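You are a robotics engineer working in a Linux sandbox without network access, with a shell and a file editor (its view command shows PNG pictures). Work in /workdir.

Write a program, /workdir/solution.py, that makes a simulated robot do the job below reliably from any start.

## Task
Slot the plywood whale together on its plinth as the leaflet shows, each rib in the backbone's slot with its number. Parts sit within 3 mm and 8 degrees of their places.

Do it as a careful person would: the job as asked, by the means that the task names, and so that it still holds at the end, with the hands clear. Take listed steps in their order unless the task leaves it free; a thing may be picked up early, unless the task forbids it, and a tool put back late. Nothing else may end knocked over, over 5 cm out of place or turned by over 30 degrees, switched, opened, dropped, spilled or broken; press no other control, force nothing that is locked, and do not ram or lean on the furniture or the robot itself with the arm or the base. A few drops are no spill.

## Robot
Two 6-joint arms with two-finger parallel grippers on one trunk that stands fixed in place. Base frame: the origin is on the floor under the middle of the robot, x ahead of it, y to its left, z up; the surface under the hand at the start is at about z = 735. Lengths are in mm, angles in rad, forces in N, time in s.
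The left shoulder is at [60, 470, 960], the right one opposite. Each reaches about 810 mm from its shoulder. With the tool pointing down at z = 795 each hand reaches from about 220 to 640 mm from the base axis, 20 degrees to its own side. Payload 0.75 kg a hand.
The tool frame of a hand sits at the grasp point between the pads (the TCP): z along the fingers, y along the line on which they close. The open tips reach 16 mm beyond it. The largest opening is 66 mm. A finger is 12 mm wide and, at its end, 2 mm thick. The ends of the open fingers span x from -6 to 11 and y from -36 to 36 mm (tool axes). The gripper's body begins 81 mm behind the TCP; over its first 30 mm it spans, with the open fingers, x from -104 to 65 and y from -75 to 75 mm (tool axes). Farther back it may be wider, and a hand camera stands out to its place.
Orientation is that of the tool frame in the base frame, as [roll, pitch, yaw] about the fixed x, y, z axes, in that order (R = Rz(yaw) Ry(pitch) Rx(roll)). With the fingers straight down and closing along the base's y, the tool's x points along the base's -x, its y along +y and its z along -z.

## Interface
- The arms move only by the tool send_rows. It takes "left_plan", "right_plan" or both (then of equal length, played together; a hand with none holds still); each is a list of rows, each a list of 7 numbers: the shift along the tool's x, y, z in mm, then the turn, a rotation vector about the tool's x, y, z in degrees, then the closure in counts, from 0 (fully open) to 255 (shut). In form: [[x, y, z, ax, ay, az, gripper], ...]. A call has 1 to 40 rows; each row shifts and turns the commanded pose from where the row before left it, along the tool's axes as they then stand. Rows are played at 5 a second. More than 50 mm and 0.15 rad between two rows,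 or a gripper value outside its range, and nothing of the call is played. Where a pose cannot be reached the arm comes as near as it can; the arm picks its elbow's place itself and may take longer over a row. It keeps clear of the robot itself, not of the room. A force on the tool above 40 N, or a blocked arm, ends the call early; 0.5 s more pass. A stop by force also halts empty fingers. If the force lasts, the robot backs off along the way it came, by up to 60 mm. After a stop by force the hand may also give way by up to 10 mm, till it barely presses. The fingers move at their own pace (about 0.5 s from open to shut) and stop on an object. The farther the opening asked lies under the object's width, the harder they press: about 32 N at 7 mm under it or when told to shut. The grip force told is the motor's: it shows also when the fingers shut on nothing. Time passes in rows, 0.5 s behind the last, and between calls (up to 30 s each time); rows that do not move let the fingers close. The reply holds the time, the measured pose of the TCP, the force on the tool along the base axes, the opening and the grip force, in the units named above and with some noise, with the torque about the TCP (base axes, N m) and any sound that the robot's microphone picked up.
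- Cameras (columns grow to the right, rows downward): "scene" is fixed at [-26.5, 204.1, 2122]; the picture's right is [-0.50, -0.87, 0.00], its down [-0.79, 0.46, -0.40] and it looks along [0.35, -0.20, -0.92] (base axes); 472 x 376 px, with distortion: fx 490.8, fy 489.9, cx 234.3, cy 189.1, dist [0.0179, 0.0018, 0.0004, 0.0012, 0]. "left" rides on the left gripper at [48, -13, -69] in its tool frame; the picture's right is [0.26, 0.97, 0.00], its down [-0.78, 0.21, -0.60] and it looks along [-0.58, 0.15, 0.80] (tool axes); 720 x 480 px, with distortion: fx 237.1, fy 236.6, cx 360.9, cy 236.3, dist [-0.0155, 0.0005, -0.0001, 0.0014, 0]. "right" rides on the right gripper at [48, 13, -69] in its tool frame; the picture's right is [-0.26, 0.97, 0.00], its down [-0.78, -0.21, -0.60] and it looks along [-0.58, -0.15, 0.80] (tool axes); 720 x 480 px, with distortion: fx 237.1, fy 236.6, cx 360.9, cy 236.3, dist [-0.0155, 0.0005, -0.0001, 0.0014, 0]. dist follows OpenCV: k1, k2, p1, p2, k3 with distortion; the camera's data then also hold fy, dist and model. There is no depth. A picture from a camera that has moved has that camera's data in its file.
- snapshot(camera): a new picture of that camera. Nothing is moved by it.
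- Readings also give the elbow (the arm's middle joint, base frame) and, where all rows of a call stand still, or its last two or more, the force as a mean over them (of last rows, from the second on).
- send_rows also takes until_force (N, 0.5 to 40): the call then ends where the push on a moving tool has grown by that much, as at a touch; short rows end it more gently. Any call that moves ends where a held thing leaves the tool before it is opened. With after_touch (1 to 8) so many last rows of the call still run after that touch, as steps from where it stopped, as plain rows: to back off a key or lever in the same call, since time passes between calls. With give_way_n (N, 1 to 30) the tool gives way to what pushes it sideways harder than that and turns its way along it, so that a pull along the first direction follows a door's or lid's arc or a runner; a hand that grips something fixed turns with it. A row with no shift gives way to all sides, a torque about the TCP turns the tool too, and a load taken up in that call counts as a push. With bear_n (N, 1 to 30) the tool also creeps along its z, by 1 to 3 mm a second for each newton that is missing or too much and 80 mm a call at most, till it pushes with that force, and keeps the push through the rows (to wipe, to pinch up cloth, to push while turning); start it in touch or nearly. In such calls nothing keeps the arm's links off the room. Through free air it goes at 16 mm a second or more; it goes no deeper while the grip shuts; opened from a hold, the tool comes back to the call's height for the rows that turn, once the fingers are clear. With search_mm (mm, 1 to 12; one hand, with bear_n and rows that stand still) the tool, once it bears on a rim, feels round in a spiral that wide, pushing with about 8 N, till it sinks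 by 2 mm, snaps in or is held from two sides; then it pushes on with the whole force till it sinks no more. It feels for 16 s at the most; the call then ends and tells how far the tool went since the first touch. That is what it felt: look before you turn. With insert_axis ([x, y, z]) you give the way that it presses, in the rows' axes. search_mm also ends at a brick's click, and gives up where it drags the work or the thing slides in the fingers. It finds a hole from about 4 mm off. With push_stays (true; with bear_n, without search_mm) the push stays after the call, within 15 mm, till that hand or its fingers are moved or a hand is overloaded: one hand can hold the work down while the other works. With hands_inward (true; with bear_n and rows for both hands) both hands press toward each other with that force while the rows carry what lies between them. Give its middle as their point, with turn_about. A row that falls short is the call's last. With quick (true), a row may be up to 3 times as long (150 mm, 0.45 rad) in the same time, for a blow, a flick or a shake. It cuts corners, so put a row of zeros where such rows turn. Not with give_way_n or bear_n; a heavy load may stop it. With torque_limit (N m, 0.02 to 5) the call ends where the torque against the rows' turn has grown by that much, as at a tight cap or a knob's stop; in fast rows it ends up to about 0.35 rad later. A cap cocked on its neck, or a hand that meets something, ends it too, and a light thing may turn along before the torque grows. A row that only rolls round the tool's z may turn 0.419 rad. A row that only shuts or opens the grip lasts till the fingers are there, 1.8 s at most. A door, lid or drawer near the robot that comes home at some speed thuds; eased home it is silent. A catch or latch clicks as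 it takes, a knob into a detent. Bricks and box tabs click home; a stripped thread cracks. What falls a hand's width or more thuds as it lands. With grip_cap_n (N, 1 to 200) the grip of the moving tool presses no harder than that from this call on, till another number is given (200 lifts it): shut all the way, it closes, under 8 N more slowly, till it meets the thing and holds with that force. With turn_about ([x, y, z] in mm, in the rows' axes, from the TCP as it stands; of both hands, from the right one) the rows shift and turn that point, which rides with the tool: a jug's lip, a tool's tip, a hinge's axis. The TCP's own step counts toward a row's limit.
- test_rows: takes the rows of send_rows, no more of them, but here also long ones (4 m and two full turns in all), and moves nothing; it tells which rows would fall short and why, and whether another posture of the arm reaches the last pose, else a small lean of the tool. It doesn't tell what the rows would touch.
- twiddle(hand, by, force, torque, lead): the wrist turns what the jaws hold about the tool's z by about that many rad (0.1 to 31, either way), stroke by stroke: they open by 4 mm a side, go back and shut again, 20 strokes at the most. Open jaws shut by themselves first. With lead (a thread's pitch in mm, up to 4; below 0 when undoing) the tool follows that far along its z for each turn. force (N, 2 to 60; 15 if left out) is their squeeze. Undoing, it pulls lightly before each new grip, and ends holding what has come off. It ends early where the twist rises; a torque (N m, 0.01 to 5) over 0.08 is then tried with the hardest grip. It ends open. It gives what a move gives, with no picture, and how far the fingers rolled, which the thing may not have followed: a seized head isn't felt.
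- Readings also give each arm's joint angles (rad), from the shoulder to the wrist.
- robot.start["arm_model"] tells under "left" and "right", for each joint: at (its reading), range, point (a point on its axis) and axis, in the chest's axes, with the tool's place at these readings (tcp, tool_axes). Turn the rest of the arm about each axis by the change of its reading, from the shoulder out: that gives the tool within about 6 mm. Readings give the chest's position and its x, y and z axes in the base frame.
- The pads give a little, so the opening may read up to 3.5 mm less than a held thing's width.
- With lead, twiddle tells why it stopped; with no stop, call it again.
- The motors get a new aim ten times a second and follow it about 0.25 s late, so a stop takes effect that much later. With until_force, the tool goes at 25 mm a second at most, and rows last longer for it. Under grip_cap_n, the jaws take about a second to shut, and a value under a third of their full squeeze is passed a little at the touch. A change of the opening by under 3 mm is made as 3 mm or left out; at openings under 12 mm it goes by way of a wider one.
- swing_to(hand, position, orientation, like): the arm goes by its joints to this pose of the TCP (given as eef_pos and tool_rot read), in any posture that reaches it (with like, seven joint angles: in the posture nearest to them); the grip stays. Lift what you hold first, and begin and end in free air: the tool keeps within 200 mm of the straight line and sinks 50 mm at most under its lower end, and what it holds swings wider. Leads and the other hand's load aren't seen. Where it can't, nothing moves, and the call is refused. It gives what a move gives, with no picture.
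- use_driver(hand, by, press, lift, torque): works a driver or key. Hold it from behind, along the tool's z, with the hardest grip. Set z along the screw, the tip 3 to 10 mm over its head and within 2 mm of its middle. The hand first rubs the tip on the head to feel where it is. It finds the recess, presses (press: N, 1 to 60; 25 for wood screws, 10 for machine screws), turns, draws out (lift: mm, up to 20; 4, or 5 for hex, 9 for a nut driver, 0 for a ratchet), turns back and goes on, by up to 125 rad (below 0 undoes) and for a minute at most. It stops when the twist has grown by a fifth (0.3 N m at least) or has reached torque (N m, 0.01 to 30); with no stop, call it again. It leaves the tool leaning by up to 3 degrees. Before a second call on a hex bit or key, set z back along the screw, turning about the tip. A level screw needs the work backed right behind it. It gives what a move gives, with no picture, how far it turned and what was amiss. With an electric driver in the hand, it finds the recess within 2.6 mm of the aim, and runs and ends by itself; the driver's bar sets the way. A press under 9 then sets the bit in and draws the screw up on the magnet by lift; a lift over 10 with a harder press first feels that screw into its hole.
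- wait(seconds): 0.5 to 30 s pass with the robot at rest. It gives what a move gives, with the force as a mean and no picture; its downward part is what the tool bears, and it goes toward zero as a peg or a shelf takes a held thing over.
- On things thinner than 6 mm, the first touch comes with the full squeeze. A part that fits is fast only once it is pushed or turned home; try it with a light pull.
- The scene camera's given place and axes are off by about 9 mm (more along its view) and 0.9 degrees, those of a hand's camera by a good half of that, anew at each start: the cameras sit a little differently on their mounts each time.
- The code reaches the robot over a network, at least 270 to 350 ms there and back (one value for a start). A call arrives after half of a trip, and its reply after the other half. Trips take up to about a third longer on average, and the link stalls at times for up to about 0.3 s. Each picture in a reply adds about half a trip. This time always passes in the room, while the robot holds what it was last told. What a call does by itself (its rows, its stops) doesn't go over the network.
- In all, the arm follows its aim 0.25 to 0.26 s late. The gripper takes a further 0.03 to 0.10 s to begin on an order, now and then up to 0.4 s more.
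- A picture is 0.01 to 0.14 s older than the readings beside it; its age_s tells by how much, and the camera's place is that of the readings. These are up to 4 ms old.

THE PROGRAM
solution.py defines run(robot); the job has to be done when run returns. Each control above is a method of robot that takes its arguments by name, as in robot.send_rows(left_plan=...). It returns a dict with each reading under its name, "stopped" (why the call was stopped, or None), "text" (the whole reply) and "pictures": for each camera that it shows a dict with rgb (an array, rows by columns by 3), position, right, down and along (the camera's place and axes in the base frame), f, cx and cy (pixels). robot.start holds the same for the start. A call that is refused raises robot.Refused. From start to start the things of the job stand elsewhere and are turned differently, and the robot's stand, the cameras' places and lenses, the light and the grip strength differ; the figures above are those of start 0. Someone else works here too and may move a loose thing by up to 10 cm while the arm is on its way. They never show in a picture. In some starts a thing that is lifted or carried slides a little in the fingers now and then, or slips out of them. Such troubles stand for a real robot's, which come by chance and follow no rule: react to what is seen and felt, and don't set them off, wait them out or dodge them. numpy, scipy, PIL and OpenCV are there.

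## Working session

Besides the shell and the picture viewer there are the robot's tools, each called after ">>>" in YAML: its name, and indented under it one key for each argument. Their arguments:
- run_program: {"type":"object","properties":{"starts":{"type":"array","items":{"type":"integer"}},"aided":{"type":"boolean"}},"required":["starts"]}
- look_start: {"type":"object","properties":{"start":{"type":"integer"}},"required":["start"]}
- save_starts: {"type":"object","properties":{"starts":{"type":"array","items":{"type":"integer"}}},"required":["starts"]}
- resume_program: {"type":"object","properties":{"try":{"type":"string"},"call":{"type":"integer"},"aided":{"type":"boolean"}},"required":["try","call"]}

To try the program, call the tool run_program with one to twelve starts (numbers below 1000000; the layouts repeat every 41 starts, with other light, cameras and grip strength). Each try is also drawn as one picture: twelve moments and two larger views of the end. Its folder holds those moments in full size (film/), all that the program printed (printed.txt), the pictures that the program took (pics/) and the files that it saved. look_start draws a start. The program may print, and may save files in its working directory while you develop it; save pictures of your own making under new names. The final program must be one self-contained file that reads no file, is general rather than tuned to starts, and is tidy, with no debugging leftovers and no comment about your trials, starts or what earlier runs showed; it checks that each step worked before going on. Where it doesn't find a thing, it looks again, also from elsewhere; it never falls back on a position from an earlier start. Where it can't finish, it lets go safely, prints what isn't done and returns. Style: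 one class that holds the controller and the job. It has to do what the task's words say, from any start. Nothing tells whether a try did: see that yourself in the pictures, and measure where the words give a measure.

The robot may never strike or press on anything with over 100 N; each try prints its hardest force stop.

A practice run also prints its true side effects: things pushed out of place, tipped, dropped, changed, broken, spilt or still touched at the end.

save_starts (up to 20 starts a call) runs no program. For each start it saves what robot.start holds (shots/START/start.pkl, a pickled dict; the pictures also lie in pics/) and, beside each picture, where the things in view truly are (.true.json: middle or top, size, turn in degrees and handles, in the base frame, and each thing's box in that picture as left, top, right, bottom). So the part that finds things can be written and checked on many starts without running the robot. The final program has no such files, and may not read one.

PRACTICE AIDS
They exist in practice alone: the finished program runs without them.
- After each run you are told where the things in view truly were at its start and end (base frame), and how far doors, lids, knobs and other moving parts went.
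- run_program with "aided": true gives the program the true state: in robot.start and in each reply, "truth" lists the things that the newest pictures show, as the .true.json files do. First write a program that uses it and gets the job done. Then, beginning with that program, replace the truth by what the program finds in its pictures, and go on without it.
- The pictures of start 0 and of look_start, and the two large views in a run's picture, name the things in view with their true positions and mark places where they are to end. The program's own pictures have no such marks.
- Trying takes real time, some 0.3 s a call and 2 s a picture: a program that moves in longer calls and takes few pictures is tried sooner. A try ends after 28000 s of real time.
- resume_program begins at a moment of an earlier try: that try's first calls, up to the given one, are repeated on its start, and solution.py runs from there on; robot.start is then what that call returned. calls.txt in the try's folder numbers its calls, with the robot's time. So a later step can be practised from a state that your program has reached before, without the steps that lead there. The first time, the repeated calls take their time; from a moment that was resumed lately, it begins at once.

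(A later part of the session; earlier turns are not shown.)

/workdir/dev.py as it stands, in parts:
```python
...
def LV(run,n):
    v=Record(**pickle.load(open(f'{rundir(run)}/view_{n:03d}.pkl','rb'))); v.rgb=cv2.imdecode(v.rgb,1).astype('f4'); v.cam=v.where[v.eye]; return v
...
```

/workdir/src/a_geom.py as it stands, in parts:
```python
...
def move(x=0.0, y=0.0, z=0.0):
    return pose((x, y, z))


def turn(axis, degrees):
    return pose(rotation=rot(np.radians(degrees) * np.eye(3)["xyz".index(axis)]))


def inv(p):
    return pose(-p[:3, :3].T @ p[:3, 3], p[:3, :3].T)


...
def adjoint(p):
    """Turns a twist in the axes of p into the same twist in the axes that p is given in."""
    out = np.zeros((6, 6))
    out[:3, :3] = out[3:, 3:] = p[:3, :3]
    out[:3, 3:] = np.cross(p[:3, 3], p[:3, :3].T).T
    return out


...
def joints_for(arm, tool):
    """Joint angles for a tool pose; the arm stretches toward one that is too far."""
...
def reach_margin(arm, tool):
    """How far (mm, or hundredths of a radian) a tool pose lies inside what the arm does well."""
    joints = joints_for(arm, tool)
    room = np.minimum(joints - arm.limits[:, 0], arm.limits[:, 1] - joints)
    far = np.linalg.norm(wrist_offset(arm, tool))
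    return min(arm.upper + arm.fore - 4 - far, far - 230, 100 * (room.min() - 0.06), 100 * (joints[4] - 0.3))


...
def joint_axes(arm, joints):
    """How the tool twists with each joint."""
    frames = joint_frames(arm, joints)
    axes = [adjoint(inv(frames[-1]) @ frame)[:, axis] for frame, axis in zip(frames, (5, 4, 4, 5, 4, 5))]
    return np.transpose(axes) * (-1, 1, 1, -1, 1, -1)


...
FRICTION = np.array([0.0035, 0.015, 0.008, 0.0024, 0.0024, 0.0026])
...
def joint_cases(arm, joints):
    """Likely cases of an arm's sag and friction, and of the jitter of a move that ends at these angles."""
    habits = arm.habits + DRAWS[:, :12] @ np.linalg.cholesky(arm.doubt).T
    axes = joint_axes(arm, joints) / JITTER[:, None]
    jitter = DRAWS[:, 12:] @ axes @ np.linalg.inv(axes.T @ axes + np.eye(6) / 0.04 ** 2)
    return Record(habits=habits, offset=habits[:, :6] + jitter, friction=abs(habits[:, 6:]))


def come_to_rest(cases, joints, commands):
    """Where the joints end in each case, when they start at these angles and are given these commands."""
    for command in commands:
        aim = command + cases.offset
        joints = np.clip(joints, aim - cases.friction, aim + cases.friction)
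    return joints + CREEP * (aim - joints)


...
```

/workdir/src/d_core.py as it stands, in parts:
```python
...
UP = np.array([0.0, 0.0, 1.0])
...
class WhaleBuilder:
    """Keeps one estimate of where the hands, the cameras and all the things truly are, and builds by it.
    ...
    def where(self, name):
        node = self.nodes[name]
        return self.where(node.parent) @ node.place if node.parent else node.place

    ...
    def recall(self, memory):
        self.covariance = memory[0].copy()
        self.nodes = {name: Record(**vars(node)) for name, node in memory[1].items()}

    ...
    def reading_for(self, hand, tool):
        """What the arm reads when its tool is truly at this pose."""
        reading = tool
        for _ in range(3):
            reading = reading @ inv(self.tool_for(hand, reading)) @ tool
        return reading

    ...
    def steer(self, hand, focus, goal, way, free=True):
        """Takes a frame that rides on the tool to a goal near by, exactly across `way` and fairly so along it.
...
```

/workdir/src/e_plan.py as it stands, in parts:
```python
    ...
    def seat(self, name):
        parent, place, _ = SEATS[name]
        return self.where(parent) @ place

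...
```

>>> run_program:
  starts: [8,2,4,7,12,3]

```text
start 8: the program ran to its end; ended at 2073 s after 1196 calls; force stops 0; side effects: whale rib is still touched; picture: runs/025_start8/film.png
truly, at the start (base frame, mm): slotted plinth middle [378.0, 19.0, 745.0], turned -84.0 degrees; plywood leg middle [543.0, 434.0, 782.0], turned -89.0 degrees; plywood leg middle [553.0, -313.0, 782.0], turned -84.0 degrees; blue wave middle [273.0, 429.0, 757.0], turned -89.0 degrees; teal wave middle [338.0, -335.0, 757.0], turned -84.0 degrees; black name plate middle [284.0, -340.0, 756.0], turned -84.0 degrees; beige rib middle [328.0, 384.0, 772.0], turned -89.0 degrees; blue rib middle [382.0, 385.0, 776.0], turned -89.0 degrees; white flipper rib middle [435.0, 432.0, 779.0], turned -89.0 degrees; beige rib middle [490.0, 387.0, 780.0], turned -89.0 degrees; blue rib middle [488.0, 479.0, 779.0], turned -89.0 degrees; white rib middle [380.0, 477.0, 778.0], turned -89.0 degrees; beige rib middle [504.0, -364.0, 775.0], turned -84.0 degrees; blue rib middle [494.0, -273.0, 772.0], turned -84.0 degrees; white rib middle [440.0, -278.0, 769.0], turned -84.0 degrees; beige rib middle [396.0, -375.0, 766.0], turned -84.0 degrees
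truly, at the end (base frame, mm): slotted plinth middle [379.0, 19.0, 745.0], turned -84.0 degrees; plywood leg middle [364.0, 107.0, 790.0], turned 5.0 degrees; plywood leg middle [382.0, -13.0, 786.0], turned -174.0 degrees; blue wave middle [418.0, 101.0, 761.0], turned 96.0 degrees; teal wave middle [433.0, -54.0, 761.0], turned 96.0 degrees; black name plate middle [335.0, -46.0, 760.0], turned -84.0 degrees; beige rib middle [395.0, 162.0, 800.0], turned -12.0 degrees; blue rib middle [390.0, 138.0, 801.0], turned 168.0 degrees; white flipper rib middle [386.0, 115.0, 797.0], turned -12.0 degrees; beige rib middle [382.0, 91.0, 796.0], turned 168.0 degrees; blue rib middle [377.0, 67.0, 795.0], turned -15.0 degrees; white rib middle [306.0, 557.0, 963.0], turned 179.0 degrees; beige rib middle [500.0, -365.0, 775.0], turned -84.0 degrees; blue rib middle [491.0, -273.0, 772.0], turned -84.0 degrees; white rib middle [437.0, -279.0, 769.0], turned -84.0 degrees; beige rib middle [393.0, -376.0, 766.0], turned -84.0 degrees
the fingers do not get to the backbone
the fingers do not get to the backbone
the fingers do not get to the rib 3
the backbone is not where it was
the backbone is not where it was
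the backbone is not where it was
EXC Trouble('the rib 6 is not in its seat')

start 2: the program ran to its end; ended at 3304 s after 2071 calls; force stops 0; side effects: none; picture: runs/025_start2/film.png
truly, at the start (base frame, mm): slotted plinth middle [452.0, -46.0, 745.0], turned -92.0 degrees; plywood leg middle [558.0, 333.0, 782.0], turned -105.0 degrees; plywood leg middle [584.0, -384.0, 782.0], turned -77.0 degrees; blue wave middle [297.0, 404.0, 757.0], turned -105.0 degrees; teal wave middle [374.0, -431.0, 757.0], turned -77.0 degrees; black name plate middle [321.0, -443.0, 756.0], turned -77.0 degrees; beige rib middle [337.0, 345.0, 772.0], turned -105.0 degrees; blue rib middle [389.0, 331.0, 776.0], turned -105.0 degrees; white flipper rib middle [454.0, 361.0, 779.0], turned -105.0 degrees; beige rib middle [494.0, 302.0, 780.0], turned -105.0 degrees; blue rib middle [518.0, 391.0, 779.0], turned -105.0 degrees; white rib middle [414.0, 420.0, 778.0], turned -105.0 degrees; beige rib middle [542.0, -441.0, 775.0], turned -77.0 degrees; blue rib middle [522.0, -351.0, 772.0], turned -77.0 degrees; white rib middle [469.0, -363.0, 769.0], turned -77.0 degrees; beige rib middle [436.0, -464.0, 766.0], turned -77.0 degrees
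truly, at the end (base frame, mm): slotted plinth middle [452.0, -46.0, 745.0], turned -92.0 degrees; plywood leg middle [455.0, 42.0, 786.0], turned -2.0 degrees; plywood leg middle [451.0, -78.0, 786.0], turned 178.0 degrees; blue wave middle [502.0, 30.0, 761.0], turned -92.0 degrees; teal wave middle [497.0, -126.0, 761.0], turned -92.0 degrees; black name plate middle [400.0, -105.0, 760.0], turned -92.0 degrees; beige rib middle [457.0, 102.0, 826.0], turned 179.0 degrees; blue rib middle [456.0, 78.0, 827.0], turned 178.0 degrees; white flipper rib middle [455.0, 54.0, 827.0], turned -2.0 degrees; beige rib middle [455.0, 30.0, 827.0], turned -2.0 degrees; blue rib middle [454.0, 6.0, 827.0], turned 178.0 degrees; white rib middle [453.0, -18.0, 827.0], turned -2.0 degrees; beige rib middle [452.0, -42.0, 827.0], turned -1.0 degrees; blue rib middle [452.0, -66.0, 826.0], turned 178.0 degrees; white rib middle [451.0, -90.0, 826.0], turned 178.0 degrees; beige rib middle [450.0, -114.0, 827.0], turned 178.0 degrees
the fingers do not get to the blue wave
the rib 4 does not go into its seat
the fingers do not get to the fluke
the fluke does not go into its seat
the right arm stopped short
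EXC Trouble('the fluke is not in its seat')

start 4: the program ran to its end; ended at 563 s after 297 calls; force stops 0; side effects: whale wave teal is still touched; picture: runs/025_start4/film.png
truly, at the start (base frame, mm): slotted plinth middle [532.0, 50.0, 745.0], turned -87.0 degrees; plywood leg middle [702.0, 447.0, 782.0], turned -86.0 degrees; plywood leg middle [671.0, -290.0, 782.0], turned -93.0 degrees; blue wave middle [432.0, 428.0, 757.0], turned -86.0 degrees; teal wave middle [456.0, -281.0, 757.0], turned -93.0 degrees; black name plate middle [402.0, -279.0, 756.0], turned -93.0 degrees; beige rib middle [489.0, 386.0, 772.0], turned -86.0 degrees; blue rib middle [543.0, 390.0, 776.0], turned -86.0 degrees; white flipper rib middle [594.0, 439.0, 779.0], turned -86.0 degrees; beige rib middle [651.0, 397.0, 780.0], turned -86.0 degrees; blue rib middle [645.0, 489.0, 779.0], turned -86.0 degrees; white rib middle [537.0, 482.0, 778.0], turned -86.0 degrees; beige rib middle [615.0, -334.0, 775.0], turned -93.0 degrees; blue rib middle [619.0, -242.0, 772.0], turned -93.0 degrees; white rib middle [565.0, -240.0, 769.0], turned -93.0 degrees; beige rib middle [508.0, -329.0, 766.0], turned -93.0 degrees
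truly, at the end (base frame, mm): slotted plinth middle [525.0, 47.0, 745.0], turned -87.0 degrees; plywood leg middle [702.0, 447.0, 782.0], turned -86.0 degrees; plywood leg middle [671.0, -290.0, 782.0], turned -93.0 degrees; blue wave middle [432.0, 428.0, 757.0], turned -86.0 degrees; teal wave middle [328.0, -560.0, 945.0], turned 180.0 degrees; black name plate middle [478.0, -16.0, 760.0], turned -87.0 degrees; beige rib middle [489.0, 386.0, 772.0], turned -86.0 degrees; blue rib middle [543.0, 390.0, 776.0], turned -86.0 degrees; white flipper rib middle [594.0, 439.0, 779.0], turned -86.0 degrees; beige rib middle [651.0, 397.0, 780.0], turned -86.0 degrees; blue rib middle [645.0, 489.0, 779.0], turned -86.0 degrees; white rib middle [537.0, 482.0, 778.0], turned -86.0 degrees; beige rib middle [615.0, -334.0, 775.0], turned -93.0 degrees; blue rib middle [619.0, -242.0, 772.0], turned -93.0 degrees; white rib middle [566.0, -240.0, 769.0], turned -93.0 degrees; beige rib middle [508.0, -329.0, 766.0], turned -93.0 degrees
the teal wave does not go into its seat
the fingers do not get to the teal wave
the fingers do not get to the teal wave
EXC Trouble('the teal wave is not in its seat')

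start 7: the program ran to its end; ended at 386 s after 214 calls; force stops 0; side effects: whale name is still touched; picture: runs/025_start7/film.png
truly, at the start (base frame, mm): slotted plinth middle [520.0, 147.0, 745.0], turned -88.0 degrees; plywood leg middle [742.0, 491.0, 782.0], turned -86.0 degrees; plywood leg middle [713.0, -288.0, 782.0], turned -97.0 degrees; blue wave middle [473.0, 471.0, 757.0], turned -86.0 degrees; teal wave middle [499.0, -263.0, 757.0], turned -97.0 degrees; black name plate middle [445.0, -256.0, 756.0], turned -97.0 degrees; beige rib middle [530.0, 429.0, 772.0], turned -86.0 degrees; blue rib middle [584.0, 433.0, 776.0], turned -86.0 degrees; white flipper rib middle [635.0, 483.0, 779.0], turned -86.0 degrees; beige rib middle [692.0, 441.0, 780.0], turned -86.0 degrees; blue rib middle [685.0, 532.0, 779.0], turned -86.0 degrees; white rib middle [578.0, 525.0, 778.0], turned -86.0 degrees; beige rib middle [654.0, -327.0, 775.0], turned -97.0 degrees; blue rib middle [665.0, -236.0, 772.0], turned -97.0 degrees; white rib middle [611.0, -229.0, 769.0], turned -97.0 degrees; beige rib middle [547.0, -315.0, 766.0], turned -97.0 degrees
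truly, at the end (base frame, mm): slotted plinth middle [520.0, 147.0, 745.0], turned -88.0 degrees; plywood leg middle [742.0, 491.0, 782.0], turned -86.0 degrees; plywood leg middle [713.0, -288.0, 782.0], turned -97.0 degrees; blue wave middle [473.0, 471.0, 757.0], turned -86.0 degrees; teal wave middle [499.0, -263.0, 757.0], turned -97.0 degrees; black name plate middle [318.0, -559.0, 949.0], turned -179.0 degrees; beige rib middle [530.0, 429.0, 772.0], turned -86.0 degrees; blue rib middle [584.0, 433.0, 776.0], turned -86.0 degrees; white flipper rib middle [635.0, 483.0, 779.0], turned -86.0 degrees; beige rib middle [692.0, 441.0, 780.0], turned -86.0 degrees; blue rib middle [685.0, 532.0, 779.0], turned -86.0 degrees; white rib middle [578.0, 525.0, 778.0], turned -86.0 degrees; beige rib middle [654.0, -327.0, 775.0], turned -97.0 degrees; blue rib middle [665.0, -236.0, 772.0], turned -97.0 degrees; white rib middle [611.0, -229.0, 769.0], turned -97.0 degrees; beige rib middle [547.0, -315.0, 766.0], turned -97.0 degrees
the fingers do not get to the name plate
the fingers do not get to the name plate
the name plate does not go into its seat
EXC Trouble('the name plate is not in its seat')

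start 12: the program ran to its end; ended at 830 s after 562 calls; force stops 1, the hardest at 40 N; side effects: whale wave teal is still touched; picture: runs/025_start12/film.png
truly, at the start (base frame, mm): slotted plinth middle [517.0, 62.0, 745.0], turned -94.0 degrees; plywood leg middle [760.0, 480.0, 782.0], turned -91.0 degrees; plywood leg middle [712.0, -285.0, 782.0], turned -84.0 degrees; blue wave middle [490.0, 483.0, 757.0], turned -91.0 degrees; teal wave middle [497.0, -308.0, 757.0], turned -84.0 degrees; black name plate middle [443.0, -313.0, 756.0], turned -84.0 degrees; beige rib middle [543.0, 436.0, 772.0], turned -91.0 degrees; blue rib middle [597.0, 436.0, 776.0], turned -91.0 degrees; white flipper rib middle [652.0, 481.0, 779.0], turned -91.0 degrees; beige rib middle [705.0, 434.0, 780.0], turned -91.0 degrees; blue rib middle [706.0, 526.0, 779.0], turned -91.0 degrees; white rib middle [598.0, 528.0, 778.0], turned -91.0 degrees; beige rib middle [663.0, -336.0, 775.0], turned -84.0 degrees; blue rib middle [653.0, -245.0, 772.0], turned -84.0 degrees; white rib middle [599.0, -250.0, 769.0], turned -84.0 degrees; beige rib middle [556.0, -348.0, 766.0], turned -84.0 degrees
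truly, at the end (base frame, mm): slotted plinth middle [514.0, 60.0, 745.0], turned -93.0 degrees; plywood leg middle [760.0, 480.0, 782.0], turned -91.0 degrees; plywood leg middle [710.0, -285.0, 782.0], turned -84.0 degrees; blue wave middle [490.0, 483.0, 757.0], turned -91.0 degrees; teal wave middle [349.0, -554.0, 968.0], turned -179.0 degrees; black name plate middle [461.0, 3.0, 760.0], turned -93.0 degrees; beige rib middle [543.0, 436.0, 772.0], turned -91.0 degrees; blue rib middle [597.0, 436.0, 776.0], turned -91.0 degrees; white flipper rib middle [652.0, 481.0, 779.0], turned -91.0 degrees; beige rib middle [705.0, 434.0, 780.0], turned -91.0 degrees; blue rib middle [706.0, 526.0, 779.0], turned -91.0 degrees; white rib middle [598.0, 528.0, 778.0], turned -91.0 degrees; beige rib middle [661.0, -337.0, 775.0], turned -84.0 degrees; blue rib middle [651.0, -245.0, 772.0], turned -84.0 degrees; white rib middle [598.0, -251.0, 769.0], turned -84.0 degrees; beige rib middle [553.0, -348.0, 766.0], turned -84.0 degrees
the teal wave does not go into its seat
the teal wave does not go into its seat
the right arm stopped short
EXC Trouble('the teal wave is not in its seat')

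start 3: the program ran to its end; ended at 540 s after 296 calls; force stops 0; side effects: none; picture: runs/025_start3/film.png
truly, at the start (base frame, mm): slotted plinth middle [485.0, -2.0, 745.0], turned -99.0 degrees; plywood leg middle [662.0, 321.0, 782.0], turned -90.0 degrees; plywood leg middle [697.0, -462.0, 782.0], turned -117.0 degrees; blue wave middle [392.0, 319.0, 757.0], turned -90.0 degrees; teal wave middle [505.0, -364.0, 757.0], turned -117.0 degrees; black name plate middle [457.0, -339.0, 756.0], turned -117.0 degrees; beige rib middle [447.0, 274.0, 772.0], turned -90.0 degrees; blue rib middle [501.0, 274.0, 776.0], turned -90.0 degrees; white flipper rib middle [554.0, 321.0, 779.0], turned -90.0 degrees; beige rib middle [609.0, 275.0, 780.0], turned -90.0 degrees; blue rib middle [608.0, 367.0, 779.0], turned -90.0 degrees; white rib middle [500.0, 366.0, 778.0], turned -90.0 degrees; beige rib middle [628.0, -479.0, 775.0], turned -117.0 degrees; blue rib middle [670.0, -397.0, 772.0], turned -117.0 degrees; white rib middle [622.0, -372.0, 769.0], turned -117.0 degrees; beige rib middle [532.0, -429.0, 766.0], turned -117.0 degrees
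truly, at the end (base frame, mm): slotted plinth middle [474.0, -6.0, 745.0], turned -100.0 degrees; plywood leg middle [662.0, 321.0, 782.0], turned -90.0 degrees; plywood leg middle [697.0, -462.0, 782.0], turned -117.0 degrees; blue wave middle [392.0, 319.0, 757.0], turned -90.0 degrees; teal wave middle [506.0, -91.0, 761.0], turned -101.0 degrees; black name plate middle [413.0, -56.0, 760.0], turned -100.0 degrees; beige rib middle [447.0, 274.0, 772.0], turned -90.0 degrees; blue rib middle [501.0, 274.0, 776.0], turned -90.0 degrees; white flipper rib middle [554.0, 321.0, 779.0], turned -90.0 degrees; beige rib middle [609.0, 275.0, 780.0], turned -90.0 degrees; blue rib middle [608.0, 367.0, 779.0], turned -90.0 degrees; white rib middle [500.0, 366.0, 778.0], turned -90.0 degrees; beige rib middle [628.0, -478.0, 775.0], turned -117.0 degrees; blue rib middle [670.0, -397.0, 772.0], turned -117.0 degrees; white rib middle [622.0, -372.0, 769.0], turned -117.0 degrees; beige rib middle [532.0, -429.0, 766.0], turned -117.0 degrees
the fingers do not get to the blue wave
the fingers do not get to the blue wave
the fingers do not get to the blue wave
EXC Trouble('the blue wave is not in its seat')
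```

```bash
cd /workdir && grep -B12 -m1 "TROUBLE" runs/025_start3/log.txt | sed -E 's/ +/ /g' | cut -c1-170; echo; grep -B9 -m1 "TROUBLE" runs/025_start7/log.txt | sed -E 's/ +/ /g' | cut -c1-170; echo;  grep -B9 -m1 "TROUBLE" runs/025_start2/log.txt | sed -E 's/ +/ /g' | cut -c1-170; echo;  grep -B9 -m1 "TROUBLE" runs/025_start8/log.txt | sed -E 's/ +/ /g' | cut -c1-170
```

```text
 reg 51 left camera bluewave:70/90 leftrack:72/88 rib1:169/175 spout:2/2 rib2:65/83 rib6:2/2 rib3:17/17 moved [ 0.68 -0.2 0.07 0.01 0.42 0.09]
 > advance left 7
l t 417.4 at [398.9 262.5 798.8] lag [ -6 -3 3 -17 3 4] sag [ -4 12 1 -13 2 5] F [0.4, -1.2, 2.1] op 16.8 
l t 418.9 at [398.7 263.1 792.5] lag [ -5 -1 4 -14 1 2] sag [ -5 12 3 -14 1 4] F [-1.9, 0.9, 2.4] op 16.8 
l t 420.3 at [398. 263.2 786.2] lag [ -6 2 1 -13 5 3] sag [ -4 12 2 -14 1 5] F [-0.8, 0.4, 3.1] op 16.8 
 reg 52 left camera bluewave:67/87 leftrack:90/104 rib1:144/151 rib2:35/41 rib3:2/2 moved [ 0.11 -0.05 -0.34 0.04 0.08 -0.05]
 > advance left 4
l t 422.3 at [398.2 263.2 785.2] lag [ -5 1 -1 -14 8 6] sag [ -4 12 2 -14 1 5] F [-0.6, 0.3, 2.5] op 16.8 
l t 423.8 at [397.3 263.3 782.7] lag [ -4 -3 5 -14 4 7] sag [ -4 12 2 -14 1 5] F [-1.2, 0.2, 2.5] op 16.8 
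l t 425.2 at [397.6 263.6 782. ] lag [ -6 3 -2 -11 12 4] sag [ -4 12 2 -14 1 5] F [-2.2, 1.7, 2.7] op 16.8 
l t 426.6 at [397.6 263.6 781.9] lag [ -6 1 1 -13 9 5] sag [ -4 12 2 -14 1 5] F [-2.6, 1.7, 2.1] op 16.8 
l t 428.1 at [397.6 263.3 781.7] lag [ -5 3 0 -13 10 6] sag [ -4 12 2 -14 1 5] F [-1.6, 2.0, 2.5] op 16.8 
!! TROUBLE in grip Trouble the fingers do not get to the blue wave

 reg 17 right camera nameplate:47/68 rightrack:69/94 tealwave:50/74 rib10:109/112 rib12:23/23 rib11:13/13 rib9:29/29 rib8:8/8 hindleg:10/11 moved [ 3.74 0.66 -1.43 -0.62 
 > advance right 4
r t 130.6 at [ 439.5 -295.6 785.8] lag [-8 -7 -4 -2 8 -9] sag [ -5 9 -3 -11 6 3] F [-0.7, -0.5, 3.4] op 20.9 
r t 132.0 at [ 442. -295.6 784. ] lag [ -8 -8 -6 -12 4 1] sag [ -5 9 -3 -11 6 3] F [2.2, -0.1, 2.9] op 20.9 
r t 133.5 at [ 441.3 -295.5 782.7] lag [ -7 -8 -5 -11 3 -1] sag [ -5 9 -3 -11 6 3] F [-0.4, 0.1, 1.8] op 20.9 
r t 135.0 at [ 440.3 -295.5 781.2] lag [ -5 -4 -5 -11 8 1] sag [ -5 9 -3 -11 6 3] F [-0.4, -0.7, 1.4] op 20.9 
r t 136.5 at [ 440. -295.7 780.2] lag [ -6 -5 -6 -2 9 -10] sag [ -5 9 -3 -11 6 3] F [-1.6, 0.7, 2.5] op 20.9 
r t 137.9 at [ 439.9 -295.7 780.1] lag [-6 -5 -5 -5 8 -7] sag [ -5 9 -3 -11 6 3] F [-1.5, -0.4, 1.8] op 20.9 
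r t 139.4 at [ 439.9 -295.7 779.9] lag [-6 -4 -5 -5 8 -7] sag [ -5 9 -3 -11 6 3] F [-1.0, -0.1, 1.6] op 20.9 
!! TROUBLE in grip Trouble the fingers do not get to the name plate

l t 307.6 at [308.5 454.6 785.8] lag [-5 -3 -7 -8 8 -2] sag [-3 5 -2 -4 -1 -2] F [-2.5, -0.2, 2.7] op 24.1 
l t 309.1 at [308.7 454.5 783.3] lag [-6 -6 -4 -2 4 -6] sag [-3 5 -2 -4 -1 -2] F [-1.6, -0.6, 3.0] op 24.1 
l t 310.5 at [309. 455. 780.2] lag [ -3 -7 -6 -14 5 11] sag [-3 5 -2 -4 -1 -2] F [-2.2, -0.8, 1.7] op 24.1 
 reg 40 left camera bluewave:53/74 leftrack:108/110 rib1:19/19 spout:73/74 rib6:101/102 rib3:15/15 rib5:1/1 moved [-0.21 0.08 0.02 0.04 -0.04 -0.01]
 > advance left 3
l t 312.6 at [308.4 454.6 777.8] lag [-4 -4 -5 -8 6 6] sag [-3 5 -2 -4 -1 -2] F [-1.5, 0.4, 2.8] op 24.1 
l t 314.1 at [309.3 454.9 777.6] lag [-5 -5 -8 -9 8 4] sag [-3 5 -2 -4 -1 -2] F [-0.2, 0.2, 3.2] op 24.1 
l t 315.5 at [309.2 454.9 777.5] lag [-4 -4 -6 -7 3 2] sag [-3 5 -2 -4 -1 -2] F [0.8, -0.5, 1.6] op 24.1 
l t 317.0 at [309.1 454.9 777.5] lag [-4 -4 -6 -7 3 3] sag [-3 5 -2 -4 -1 -2] F [0.1, -0.1, 0.2] op 24.1 
!! TROUBLE in grip Trouble the fingers do not get to the blue wave

 > advance left 7
l t 713.7 at [512. 131.9 815. ] lag [ -2 8 0 -19 6 4] sag [ -1 18 5 -16 1 3] F [-7.3, 5.9, 1.5] op 24.5 
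l t 715.3 at [512.5 131.7 809.7] lag [ -2 7 -1 -19 4 2] sag [ -1 18 4 -16 1 3] F [-6.2, 4.5, 2.2] op 24.5 
l t 716.8 at [512.5 131.8 804.2] lag [ -2 6 -1 -20 4 1] sag [ -1 18 3 -16 1 2] F [-7.9, 5.8, 1.3] op 24.5 
 reg 80 left camera backbone:264/270 rest:159/164 moved [ 0.03 -0.15 -0.18 -0. 0. -0.1 ]
 > advance left 4
l t 718.9 at [512.8 131.7 803.7] lag [ -2 4 -2 -21 6 3] sag [ -1 18 3 -16 1 2] F [-1.6, 1.1, 2.8] op 24.5 
l t 720.4 at [512.7 131.7 803.3] lag [ -2 4 0 -21 3 4] sag [ -1 18 3 -16 1 2] F [-1.6, 1.0, 2.4] op 24.5 
l t 721.9 at [512.6 131.7 803. ] lag [ -2 4 -1 -21 4 4] sag [ -1 18 3 -16 1 2] F [-1.8, 0.6, 2.3] op 24.5 
!! TROUBLE in grip Trouble the fingers do not get to the backbone
```

```bash
cd /workdir && grep -n "=====\|!!\|placed\|steady miss" runs/025_start8/log.txt | sed -E 's/ +/ /g' | cut -c1-170; echo; grep -B14 "stopped short" runs/025_start12/log.txt | sed -E 's/ +/ /g' | cut -c1-250 | head -40
```

```text
55:===== name plate [('right', array([ 0., 0., 25., 180., 0., 0.]), 6.0)]
199: placed [-0.14 -0.05 -0.02 -0.19 -0.43 0. ] backbone [-31.41 137.41 -50.3 0. 0. -5.67]
201:===== teal wave [('right', array([ 0., 0., 27., 180., 0., 0.]), 6.0)]
288: placed [ 0.12 -0. -0.17 0.23 -0.07 0.09] backbone [-31.76 137.3 -50.3 0. 0. -5.64]
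290:===== blue wave [('left', array([ 48.42, 0. , 27.31, -178.46, -0. , 23.49]), 6.0)]
398: placed [ 0.26 -0.03 -0.39 0.16 0.15 -0.25] backbone [-31.98 136.57 -50.3 0. 0. -5.42]
400:===== front leg [('left', array([ 0. , 0. , 76.6, 180. , 0. , 0. ]), 6.0)]
489: placed [ 0.08 -0.05 -0.76 0.17 -0.29 -0.08] backbone [-31.63 136.3 -50.3 0. 0. -5.45]
491:===== hind leg [('right', array([ 6.73, 0. , 76.71, -0. , -165. , -0. ]), 6.0)]
589: placed [ 0.01 -0.09 -0.02 -0.02 0.16 0.1 ] backbone [-31.65 136.39 -50.3 0. 0. -5.52]
591:===== backbone [('left', array([-64., 0., 25., 0., 180., 0.]), 6.0)]
615:!! TROUBLE in grip Trouble the fingers do not get to the backbone
631:!! NOT SEATED backbone
633:===== backbone [('left', array([-64., 0., 25., 180., 0., 0.]), 6.0)]
662:!! TROUBLE in grip Trouble the fingers do not get to the backbone
678:!! NOT SEATED backbone
680:===== backbone [('left', array([-68.4 , 0. , 24.42, 0. , 165. , 0. ]), 6.0)]
782: placed [ 0.32 0.03 -0.57 -0.39 -0.27 0.08] backbone [ 0.32 0.03 -0.57 -0.39 -0.27 0.08]
784:===== rib 1 [('left', array([ 0. , 0. , 33.58, 120.95, -120.95, 12.71]), 51.8)]
844: steady miss [ 0.66 -0.88 0.05 0.21 1.6 0.39]
934: placed [-0.08 0.03 -0.36 -0.07 -0.31 0.04] backbone [ 0.49 0.22 -0.37 -0.4 0.1 -0.18]
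936:===== rib 2 [('left', array([ 5.44, 0. , 64.92, -178.46, -0. , 23.49]), 6.0)]
993: steady miss [-0.66 -0.69 0.46 0.66 1.08 0.17]
1078: placed [ 0.04 0.13 -0.67 -0.05 0.07 -0.15] backbone [-0.01 0.15 0.18 -0.06 0.01 -0.25]
1080:===== rib 3 [('left', array([ 0. , 0. , 71.12, 180. , 0. , 0. ]), 6.0)]
1110:!! TROUBLE in grip Trouble the fingers do not get to the rib 3
1127:!! NOT SEATED rib 3
1129:===== rib 3 [('left', array([ 0. , 0. , 71.12, 0. , 180. , 0. ]), 6.0)]
1188: steady miss [-0.98 0.26 -0.33 -0.22 1.87 -0.03]
1298: placed [-0.14 0.03 -0.83 -0.02 -0.23 0.07] backbone [-0.51 -0.3 0.27 -0.23 0.04 -0.56]
1300:===== rib 4 [('left', array([ 0. , 0. , 73.8, 180. , 0. , 0. ]), 6.0)]
1501: placed [-0.04 0.28 -0.48 0.41 0.01 -0.01] backbone [-0.77 0.52 1.65 0.29 -0.87 0.01]
1503:===== rib 5 [('left', array([ 0. , 0. , 71.6, 0. , 180. , 0. ]), 6.0)]
1624: placed [-0. -0.03 -0.19 -0.11 -0.37 -0.49] backbone [ 0.12 -0.11 0.14 0.24 -0.23 -0.25]
1626:===== rib 6 [('left', array([ -5.69, 0. , 67.57, 178.46, 0. , 23.49]), 6.0)]
1745:!! TROUBLE in set_in Lost the backbone is not where it was
1772:!! NOT SEATED rib 6
1774:===== rib 6 [('left', array([ -5.2 , 0.14, 68.06, -178.27, -0.09, -23.4 ]), 6.0)]
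1781:!! TROUBLE in set_in Lost the backbone is not where it was
1797:!! NOT SEATED rib 6
1799:===== rib 6 [('left', array([ -5.2 , 0.14, 68.06, -178.27, -0.09, -23.4 ]), 6.0)]
1806:!! TROUBLE in set_in Lost the backbone is not where it was
1822:!! NOT SEATED rib 6

r t 803.4 at [553.5 -70.7 785.1] lag [ -1 6 -14 -3 11 -7] sag [ 1 18 -14 2 11 -6] F [-14.4, -10.1, 1.4] op 5.2 
r t 804.8 at [553.5 -70.3 785.5] lag [ -1 6 -15 -5 11 -5] sag [ 1 18 -14 2 11 -6] F [-15.9, -10.7, 1.5] op 5.2 
 reg 112 right camera plinth:121/175 nameplate:9/21 tealwave:33/48 moved [ 0.08 0.07 0.09 -0.01 0.01 -0.03]
 in hand [ 2.72 0.16 -0.59 0.05 -13.35 0.48]
 at 1 [-2.84 0.22 6.93 0.39 -0.01 0.17] seat off [0. 0. 0.]
 > back_off right 12.07110490614582 20
r t 806.7 at [554.8 -68.2 790.3] lag [ -1 22 -37 3 23 -8] sag [ 1 18 -14 2 11 -6] F [5.6, 3.7, 0.9] op 5.2 
 > advance right 5
r t 808.1 at [555.5 -69.8 798. ] lag [ 0 2 -9 3 5 -1] sag [ 1 18 -14 2 11 -6] F [-14.1, -10.3, 1.0] op 5.2 
r t 809.7 at [558.7 -67.8 844. ] lag [ 0 -30 -15 4 10 -3] sag [ 0 5 -24 3 13 -5] F [-24.1, -16.1, 5.8] op 5.2 
 reg 113 right camera plinth:134/142 nameplate:43/59 tealwave:44/51 moved [-0.71 1.38 -0. 0.1 -0.03 0.13]
 in hand [ 2.59 0.13 -0.32 0.06 -14.28 0.44]
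 > advance right 14
r t 811.4 at [561.2 -67.4 873.8] lag [0 0 0 0 0 0] sag [ 0 5 -24 3 13 -5] F [3.1, 2.7, -0.1] op 5.2 stopped in row 3 (right hand): the force on the tool passed its limit at 40 N (the readings are from after the stop); the commanded pose is now the me
!! TROUBLE in advance Trouble the right arm stopped short
```

```bash
cd /workdir && sed -n 1660,1745p runs/025_start8/log.txt | sed -E 's/ +/ /g; s/sag \[[^]]*\]//; s/(bluewave|tealwave|nameplate|hindleg|frontleg):[0-9]+\/[0-9]+ //g' | cut -c1-150 | grep -v "in hand\|> adv"
```

```text
l t 1894.5 at [369.7 491. 817.6] lag [ 1 14 -4 -9 -1 5]  F [1.5, -0.6, -5.3] op 4.9 
l t 1896.9 at [370.5 492.4 886.9] lag [-1 13 5 -7 -3 -1]  F [-0.3, 0.7, -5.6] op 4.9 
 reg 192 left camera leftrack:445/455 spout:71/72 rib6:87/93 moved [ 0.36 -0.2 0.04 0.01 -0.08 0.1 ]
 > set_in left rib 6
 > travel left
l t 1909.4 at [368.9 53.4 977.9] lag [ -2 10 9 -10 1 0]  F [-5.9, 9.5, -3.6] op 4.9 
 reg 193 left camera backbone:173/194 rib1:45/52 rib2:52/56 rib3:101/117 rib4:56/64 rib5:32/32 plinth:133/133 rib6:84/91 moved [-0.38 -0.13 -0.19 -0.0
l t 1911.8 at [369.8 50.5 968.1] lag [ 1 12 3 -20 5 1]  F [-2.9, 5.5, -0.3] op 4.9 
l t 1913.3 at [369.7 47.8 957.4] lag [ 0 9 7 -21 -4 8]  F [-1.2, 2.6, 0.5] op 4.9 
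l t 1914.8 at [369.6 47.3 946. ] lag [ 0 11 5 -18 1 6]  F [-2.6, 5.2, 0.2] op 4.9 
l t 1916.4 at [370.5 45.4 934.7] lag [ 1 8 6 -17 -2 8]  F [-3.8, 4.4, -0.1] op 4.9 
 reg 194 left camera backbone:241/278 rib1:50/62 rib2:65/76 rib3:122/134 rib4:67/88 rib5:77/88 plinth:144/144 rib6:83/89 moved [ 0.28 0.13 0.21 0.05 -
l t 1918.6 at [370.3 45.6 931.6] lag [ 1 9 3 -15 0 8]  F [-2.8, 5.1, -0.1] op 4.9 
l t 1920.1 at [370.6 45.2 928. ] lag [ 3 8 2 -14 3 5]  F [-0.3, 2.4, 1.6] op 4.9 
l t 1921.7 at [371. 44. 927.3] lag [ 4 7 0 -15 -1 4]  F [0.7, -1.5, 2.2] op 4.9 
l t 1923.2 at [371.4 45.2 925.4] lag [ 3 6 1 -16 -3 4]  F [0.7, -1.3, 2.8] op 4.9 
l t 1924.8 at [371.1 45.1 919.6] lag [ 1 11 0 -16 2 -1]  F [-2.1, 4.4, 0.6] op 4.9 
 reg 195 left camera backbone:251/285 rib1:61/66 rib2:70/81 rib3:134/141 rib4:71/104 rib5:87/89 plinth:140/140 rib6:82/87 moved [-0.04 -0.09 0. -0. 0.
 at 56 [ 1.04 -0.39 -0.05 3.55 1.68 0.87] seat off [ 0.18 -0.18 -0.05]
l t 1927.0 at [371.7 44.9 917.4] lag [ 3 11 -1 -16 1 5]  F [-2.5, 4.4, 1.0] op 4.9 
l t 1928.5 at [371.4 45.1 916.8] lag [ 2 7 2 -17 1 8]  F [1.8, -0.1, 2.6] op 4.9 
l t 1930.0 at [371.8 44.3 916.3] lag [ 3 10 -6 -16 5 7]  F [1.2, -1.5, 3.8] op 4.9 
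l t 1931.5 at [371.7 44.5 915.8] lag [ 3 7 -2 -16 1 8]  F [0.1, -1.5, 3.3] op 4.9 
 reg 196 left camera backbone:267/302 rib1:58/65 rib2:73/85 rib3:132/149 rib4:67/103 rib5:89/92 plinth:131/131 rib6:80/84 moved [0.1 0.04 0.14 0. 0.07
 at 40 [ 1.43 -1.11 12.68 3.36 1.94 1.13] seat off [ 0.19 -0.16 0.09]
l t 1933.8 at [371.5 45. 913.9] lag [ 3 6 6 -15 -5 7]  F [1.4, -3.0, 3.0] op 4.9 
l t 1935.4 at [371.3 45.2 913.2] lag [ 3 9 1 -16 3 7]  F [-1.0, 3.1, 1.7] op 4.9 
l t 1936.9 at [371.3 45.2 910.3] lag [ 3 9 3 -15 -1 5]  F [1.2, -2.5, 2.9] op 4.9 
l t 1938.4 at [371.2 45.3 909.9] lag [ 2 9 0 -13 4 1]  F [-0.4, -0.2, 2.9] op 4.9 
l t 1939.9 at [371.9 44.7 908.8] lag [ 3 8 -3 -14 3 1]  F [0.3, -1.6, 2.3] op 4.9 
l t 1941.5 at [371.5 45.4 907.5] lag [ 3 7 3 -17 -1 5]  F [-0.1, -0.2, 2.3] op 4.9 
l t 1943.0 at [371.5 45.5 907.1] lag [ 3 11 -2 -17 6 4]  F [-0.3, 1.1, 2.6] op 4.9 
l t 1944.5 at [371.5 45.5 906.3] lag [ 1 12 0 -14 5 4]  F [1.0, -2.1, 1.9] op 4.9 
l t 1946.0 at [371.8 45.2 905.1] lag [ 3 6 4 -16 -2 5]  F [0.6, -1.2, 2.4] op 4.9 
l t 1947.5 at [371.7 45.4 904.7] lag [ 2 11 -1 -17 4 5]  F [0.1, -1.1, 2.1] op 4.9 
l t 1949.1 at [371.7 45.5 904.2] lag [ 2 11 2 -16 1 4]  F [-0.1, 1.5, 1.8] op 4.9 
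 reg 197 left camera backbone:265/300 rib1:56/69 rib2:83/93 rib3:142/154 rib4:68/105 rib5:95/101 plinth:125/125 rib6:74/82 moved [ 0.6 0.2 0.06 0.03 -
 at 40 [1.29 0.51 1.1 3.48 1.93 0.97] seat off [ 0.32 -0.73 0.13]
l t 1951.4 at [371.9 44.9 903. ] lag [ 2 7 1 -15 1 3]  F [0.4, -0.9, 3.1] op 4.9 
l t 1952.9 at [371.6 45.3 901.9] lag [ 3 8 1 -17 2 3]  F [0.8, -2.1, 3.2] op 4.9 
l t 1954.4 at [371.5 45.8 900.3] lag [ 2 7 5 -16 1 1]  F [1.8, -1.6, 1.8] op 4.9 
l t 1955.9 at [372. 45.2 898. ] lag [ 2 9 1 -18 0 4]  F [1.9, -3.6, 2.8] op 4.9 
l t 1957.4 at [372.2 44.9 897.5] lag [ 1 6 0 -16 1 3]  F [0.0, -0.6, 3.2] op 4.9 
l t 1958.9 at [372. 44.8 896.9] lag [ 2 7 0 -17 1 5]  F [0.8, -2.2, 4.3] op 4.9 
l t 1960.4 at [371.9 44.9 896.5] lag [ 2 6 -1 -16 1 5]  F [0.5, -2.5, 5.1] op 4.9 
 reg 198 left camera backbone:274/308 rib1:65/73 rib2:86/97 rib3:140/161 rib4:77/109 rib5:96/99 plinth:127/127 rib6:76/80 moved [ 1.33 0.52 -0.14 0.22
 at 21 [ 1.34 0.66 12.07 3.02 1.85 0.69] seat off [ 0.95 -1.61 0.06]
l t 1962.6 at [371.6 45. 895.7] lag [ 2 9 -3 -18 9 4]  F [-4.1, 6.3, 1.9] op 4.9 
l t 1964.1 at [371.6 45. 895.6] lag [ 2 8 -1 -16 9 7]  F [-4.1, 3.2, 2.6] op 4.9 
l t 1965.7 at [371.6 44.9 895.5] lag [ 2 8 -2 -16 9 7]  F [-2.2, 3.8, 2.4] op 4.9 
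 reg 199 left camera backbone:274/308 rib1:68/75 rib2:82/97 rib3:151/168 rib4:74/111 rib5:94/97 plinth:125/125 rib6:87/88 moved [-0.02 0.23 0.14 -0.13
 at 21 [ 0.71 0.69 10.92 3.05 1.75 0.97] seat off [ 0.98 -1.78 0.21]
 > back_off left 28.66418886652275 20
l t 1968.0 at [371.3 46. 895.4] lag [ 1 22 3 -16 3 3]  F [0.3, -0.8, -1.4] op 4.9 
l t 1969.6 at [371.1 46. 895.2] lag [ 0 28 11 -18 -1 6]  F [3.7, -7.5, -1.8] op 4.9 
l t 1971.0 at [371.1 46. 895.4] lag [ 1 29 7 -17 4 6]  F [1.3, -3.1, -2.1] op 4.9 
l t 1972.7 at [371.2 45.9 895.7] lag [ 1 30 5 -18 5 8]  F [0.8, -2.1, -3.0] op 4.9 
l t 1974.8 at [369.7 45.7 943.6] lag [ 0 25 12 -15 0 8]  F [-3.3, 5.1, -4.9] op 4.9 
 reg 200 left camera backbone:25/276 rib1:3/54 rib2:2/72 rib3:10/142 rib4:5/82 rib5:4/89 plinth:120/144 rib6:77/91 moved [ 0.19 -0.04 -0.07 -0.41 -0.0
 reg 200 left camera backbone:60/317 rib1:8/53 rib2:10/68 rib3:13/137 rib4:1/86 rib5:18/88 plinth:121/143 rib6:76/89 moved [-2.59 -4.74 0.44 1.18 -1.2
 reg 200 left camera backbone:102/181 rib1:7/42 rib2:6/53 rib3:17/112 rib4:4/65 rib5:13/79 plinth:121/132 rib6:82/87 moved [ -6.81 -17.24 1.16 -7.73 -
l t 1977.8 at [360.7 63. 935.1] lag [ 5 35 -12 -26 12 15]  F [7.0, -10.8, 0.3] op 4.9 
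l t 1979.4 at [357.2 61.1 933.9] lag [ 2 14 -6 -26 4 16]  F [2.3, -2.7, 1.0] op 4.9 
l t 1980.9 at [356.3 62.1 932.7] lag [ 5 10 -2 -19 4 10]  F [1.2, -2.2, 2.4] op 4.9 
l t 1982.5 at [357.6 61.8 931.9] lag [ 5 11 4 -23 -3 11]  F [1.4, -1.9, 1.6] op 4.9 
 reg 201 left camera backbone:36/186 rib1:5/72 rib2:0/72 rib3:15/142 rib4:16/90 rib5:3/86 plinth:122/135 rib6:65/86 moved [-0.16 -0.09 0.12 -0.07 0.1 
 reg 201 left camera backbone:79/221 rib1:14/75 rib2:1/82 rib3:19/154 rib4:32/95 rib5:9/40 plinth:125/143 rib6:65/85 moved [ 1.41 2. -0.08 -0.13 2.75 
 reg 201 left camera backbone:81/232 rib1:9/75 rib2:1/92 rib3:37/174 rib4:28/99 rib5:18/58 plinth:124/144 rib6:64/85 moved [-0.01 1.22 1.4 -2.22 5.98 
!! TROUBLE in set_in Lost the backbone is not where it was
```

```bash
cd /workdir && tail -62 runs/025_start8/steer.txt | head -24; python - <<'EOF'
import numpy as np
for s in (8,2,3,4,7,12):
    L=[l.split() for l in open(f'/workdir/runs/025_start{s}/steer.txt')]
    A=np.array([[float(x) for x in l[1:]] for l in L]); d=A[A[:,3]==-1]
    print(s,len(d),'lat rms',np.sqrt((d[:,4:6]**2).mean(0)).round(2),'z mean/sd',d[:,6].mean().round(2),d[:,6].std().round(2),'rot rms',np.sqrt((d[:,7:]**2).mean(0)).round(2),'rot max',abs(d[:,7:]).max(0))
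EOF
```

```text
left 1 -0.0 -0.0 -1.0 1.19 -1.11 1.19 2.57 1.41 0.83
left 1 -0.0 -0.0 -1.0 0.6 -0.58 1.98 2.81 1.7 0.89
left 1 -0.0 -0.0 -1.0 0.78 -0.61 2.39 3.03 1.79 0.81
left 1 -0.0 -0.0 -1.0 1.36 -2.1 3.56 2.82 1.65 0.75
left 1 -0.0 -0.0 -1.0 1.78 -0.54 1.95 3.11 1.63 0.69
left 1 -0.0 -0.0 -1.0 1.04 -0.16 0.01 3.45 1.97 0.87
left 0 -0.0 -0.0 -1.0 1.56 -0.46 1.15 3.33 2.04 1.15
left 0 -0.0 -0.0 -1.0 1.26 -0.27 2.31 3.33 2.04 1.14
left 0 -0.0 -0.0 -1.0 1.76 -1.14 2.97 3.27 2.04 1.13
left 0 -0.0 -0.0 -1.0 1.65 -0.87 2.87 3.33 2.05 1.14
left 0 -0.0 -0.0 -1.0 1.28 -0.45 1.27 3.13 2.29 1.06
left 0 -0.0 -0.0 -1.0 0.97 -0.11 2.02 3.24 2.3 1.09
left 0 -0.0 -0.0 -1.0 1.05 -0.14 0.46 3.25 2.31 0.94
left 0 -0.0 -0.0 -1.0 0.8 -0.04 1.96 3.24 2.42 0.94
left 0 -0.0 -0.0 -1.0 1.65 -0.78 2.29 3.14 2.3 0.9
left 0 -0.0 -0.0 -1.0 1.24 0.06 1.57 3.24 2.31 1.03
left 0 -0.0 -0.0 -1.0 1.22 0.31 1.83 3.35 2.32 1.06
left 0 -0.0 -0.0 -1.0 1.06 0.3 1.18 3.33 2.44 1.11
left 0 -0.0 -0.0 -1.0 1.54 -0.3 1.97 3.13 2.3 0.98
left 0 -0.0 -0.0 -1.0 1.42 0.05 1.6 3.24 2.31 1.06
left 0 -0.0 -0.0 -1.0 1.42 0.14 1.09 3.24 2.32 1.0
left 0 -0.0 -0.0 -1.0 1.44 -0.25 2.06 3.03 2.27 0.91
left 0 -0.0 -0.0 -1.0 1.13 0.29 2.03 3.14 2.28 0.92
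left 0 -0.0 -0.0 -1.0 1.01 0.76 1.32 3.14 2.29 0.79
8 632 lat rms [0.93 0.76] z mean/sd 0.81 1.32 rot rms [1.26 1.36 0.38] rot max [3.88 2.99 1.62]
2 1091 lat rms [1.79 1.53] z mean/sd 0.65 1.6 rot rms [1.22 1.2  0.58] rot max [3.7  3.29 1.84]
3 126 lat rms [0.9  0.79] z mean/sd 0.67 1.43 rot rms [0.59 1.38 0.59] rot max [1.71 2.72 1.54]
4 108 lat rms [0.76 0.71] z mean/sd 0.71 1.63 rot rms [0.71 0.52 0.4 ] rot max [1.89 1.21 0.94]
7 95 lat rms [0.78 0.64] z mean/sd 0.88 1.52 rot rms [0.45 0.52 0.43] rot max [0.79 1.2  0.94]
12 289 lat rms [0.84 1.21] z mean/sd 1.23 1.96 rot rms [0.93 0.9  0.48] rot max [4.27 3.18 1.45]
```

```bash
cd /workdir && export OMP_NUM_THREADS=1 && cat > /tmp/t.py <<'EOF'
import sys; sys.path.insert(0,'/workdir')
from dev import *
import dev
v=LV('025_start8',196)
b=WhaleBuilder.__new__(WhaleBuilder); b.recall(v.before[0]); b.arms=v.before[1]
arm=b.arms['left']; print('habits',arm.habits*1000); print('doubt sd',np.sqrt(np.diag(arm.doubt))*1000)
for j in range(6):
    d=arm.doubt; print(j,'sag-f',1000*np.sqrt(d[j,j]+d[j+6,j+6]-2*d[j,j+6]).round(4),'sag+f',1000*np.sqrt(d[j,j]+d[j+6,j+6]+2*d[j,j+6]).round(4))
focus=b.nodes['rib 6'].place; seat=b.seat('rib 6'); now_p=b.where('rib 6')
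if now_p[:3,0]@seat[:3,0]<0: seat=seat@turn('z',180)
goal=move(z=now_p[2,3]-seat[2,3]-3)@seat; way=-UP; hand='left'
along=goal[:3,:3].T@way
now, wanted = joints_for(arm, arm.reading), joints_for(arm, b.reading_for(hand, goal @ inv(focus)))
print('now',now,'diff',(wanted-now)*1000, 'margin',reach_margin(arm,arm.reading))
weights = block_diag(np.eye(3) - 0.55 * np.outer(along, along), np.eye(3) * 45)
levers, cases = weights @ adjoint(inv(focus)) @ joint_axes(arm, now), joint_cases(arm, wanted)
print(levers)
def misses(push): return ((come_to_rest(cases, now, [now + push - arm.habits[:6]]) - wanted) @ levers.T).ravel()
full = wanted - now + np.sign(wanted - now) * arm.habits[6:]
for used in (np.ones(6), (0, 1, 0, 1, 1, 1), (0, 1, 1, 1, 1, 1), (1, 1, 0, 1, 1, 1), (0, 0, 0, 1, 1, 1)):
    f=least_squares(misses, full * used, x_scale=FRICTION, ftol=1e-3, method="lm"); m=misses(f.x).reshape(-1,6)
    print(np.sqrt((misses(full*used)**2).sum()/80).round(2),np.sqrt(2*f.cost/80).round(2),f.x*1000,m.mean(0),m.std(0))
EOF
python /tmp/t.py
```

```text
habits [  2.01  21.78   2.76 -16.74  -1.51   6.2    5.6   13.74   7.75   1.66   2.28   4.16]
doubt sd [ 1.79  7.02  2.83  1.48  2.36  2.23 10.33  8.15  5.8   5.78  4.24  5.79]
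0 sag-f 10.6 sag+f 10.4
1 sag-f 1.9 sag+f 15.100000000000001
2 sag-f 5.3 sag+f 7.4
3 sag-f 5.7 sag+f 6.2
4 sag-f 5.7 sag+f 3.9
5 sag-f 5.6 sag+f 6.7Traceback (most recent call last):
  File "/tmp/t.py", line 12, in <module>
    along=goal[:3,:3].T@way
          ~~~~~~~~~~~~~^~~~
ValueError: matmul: Input operand 1 has a mismatch in its core dimension 0, with gufunc signature (n?,k),(k,m?)->(n?,m?) (size 4 is different from 3)
```

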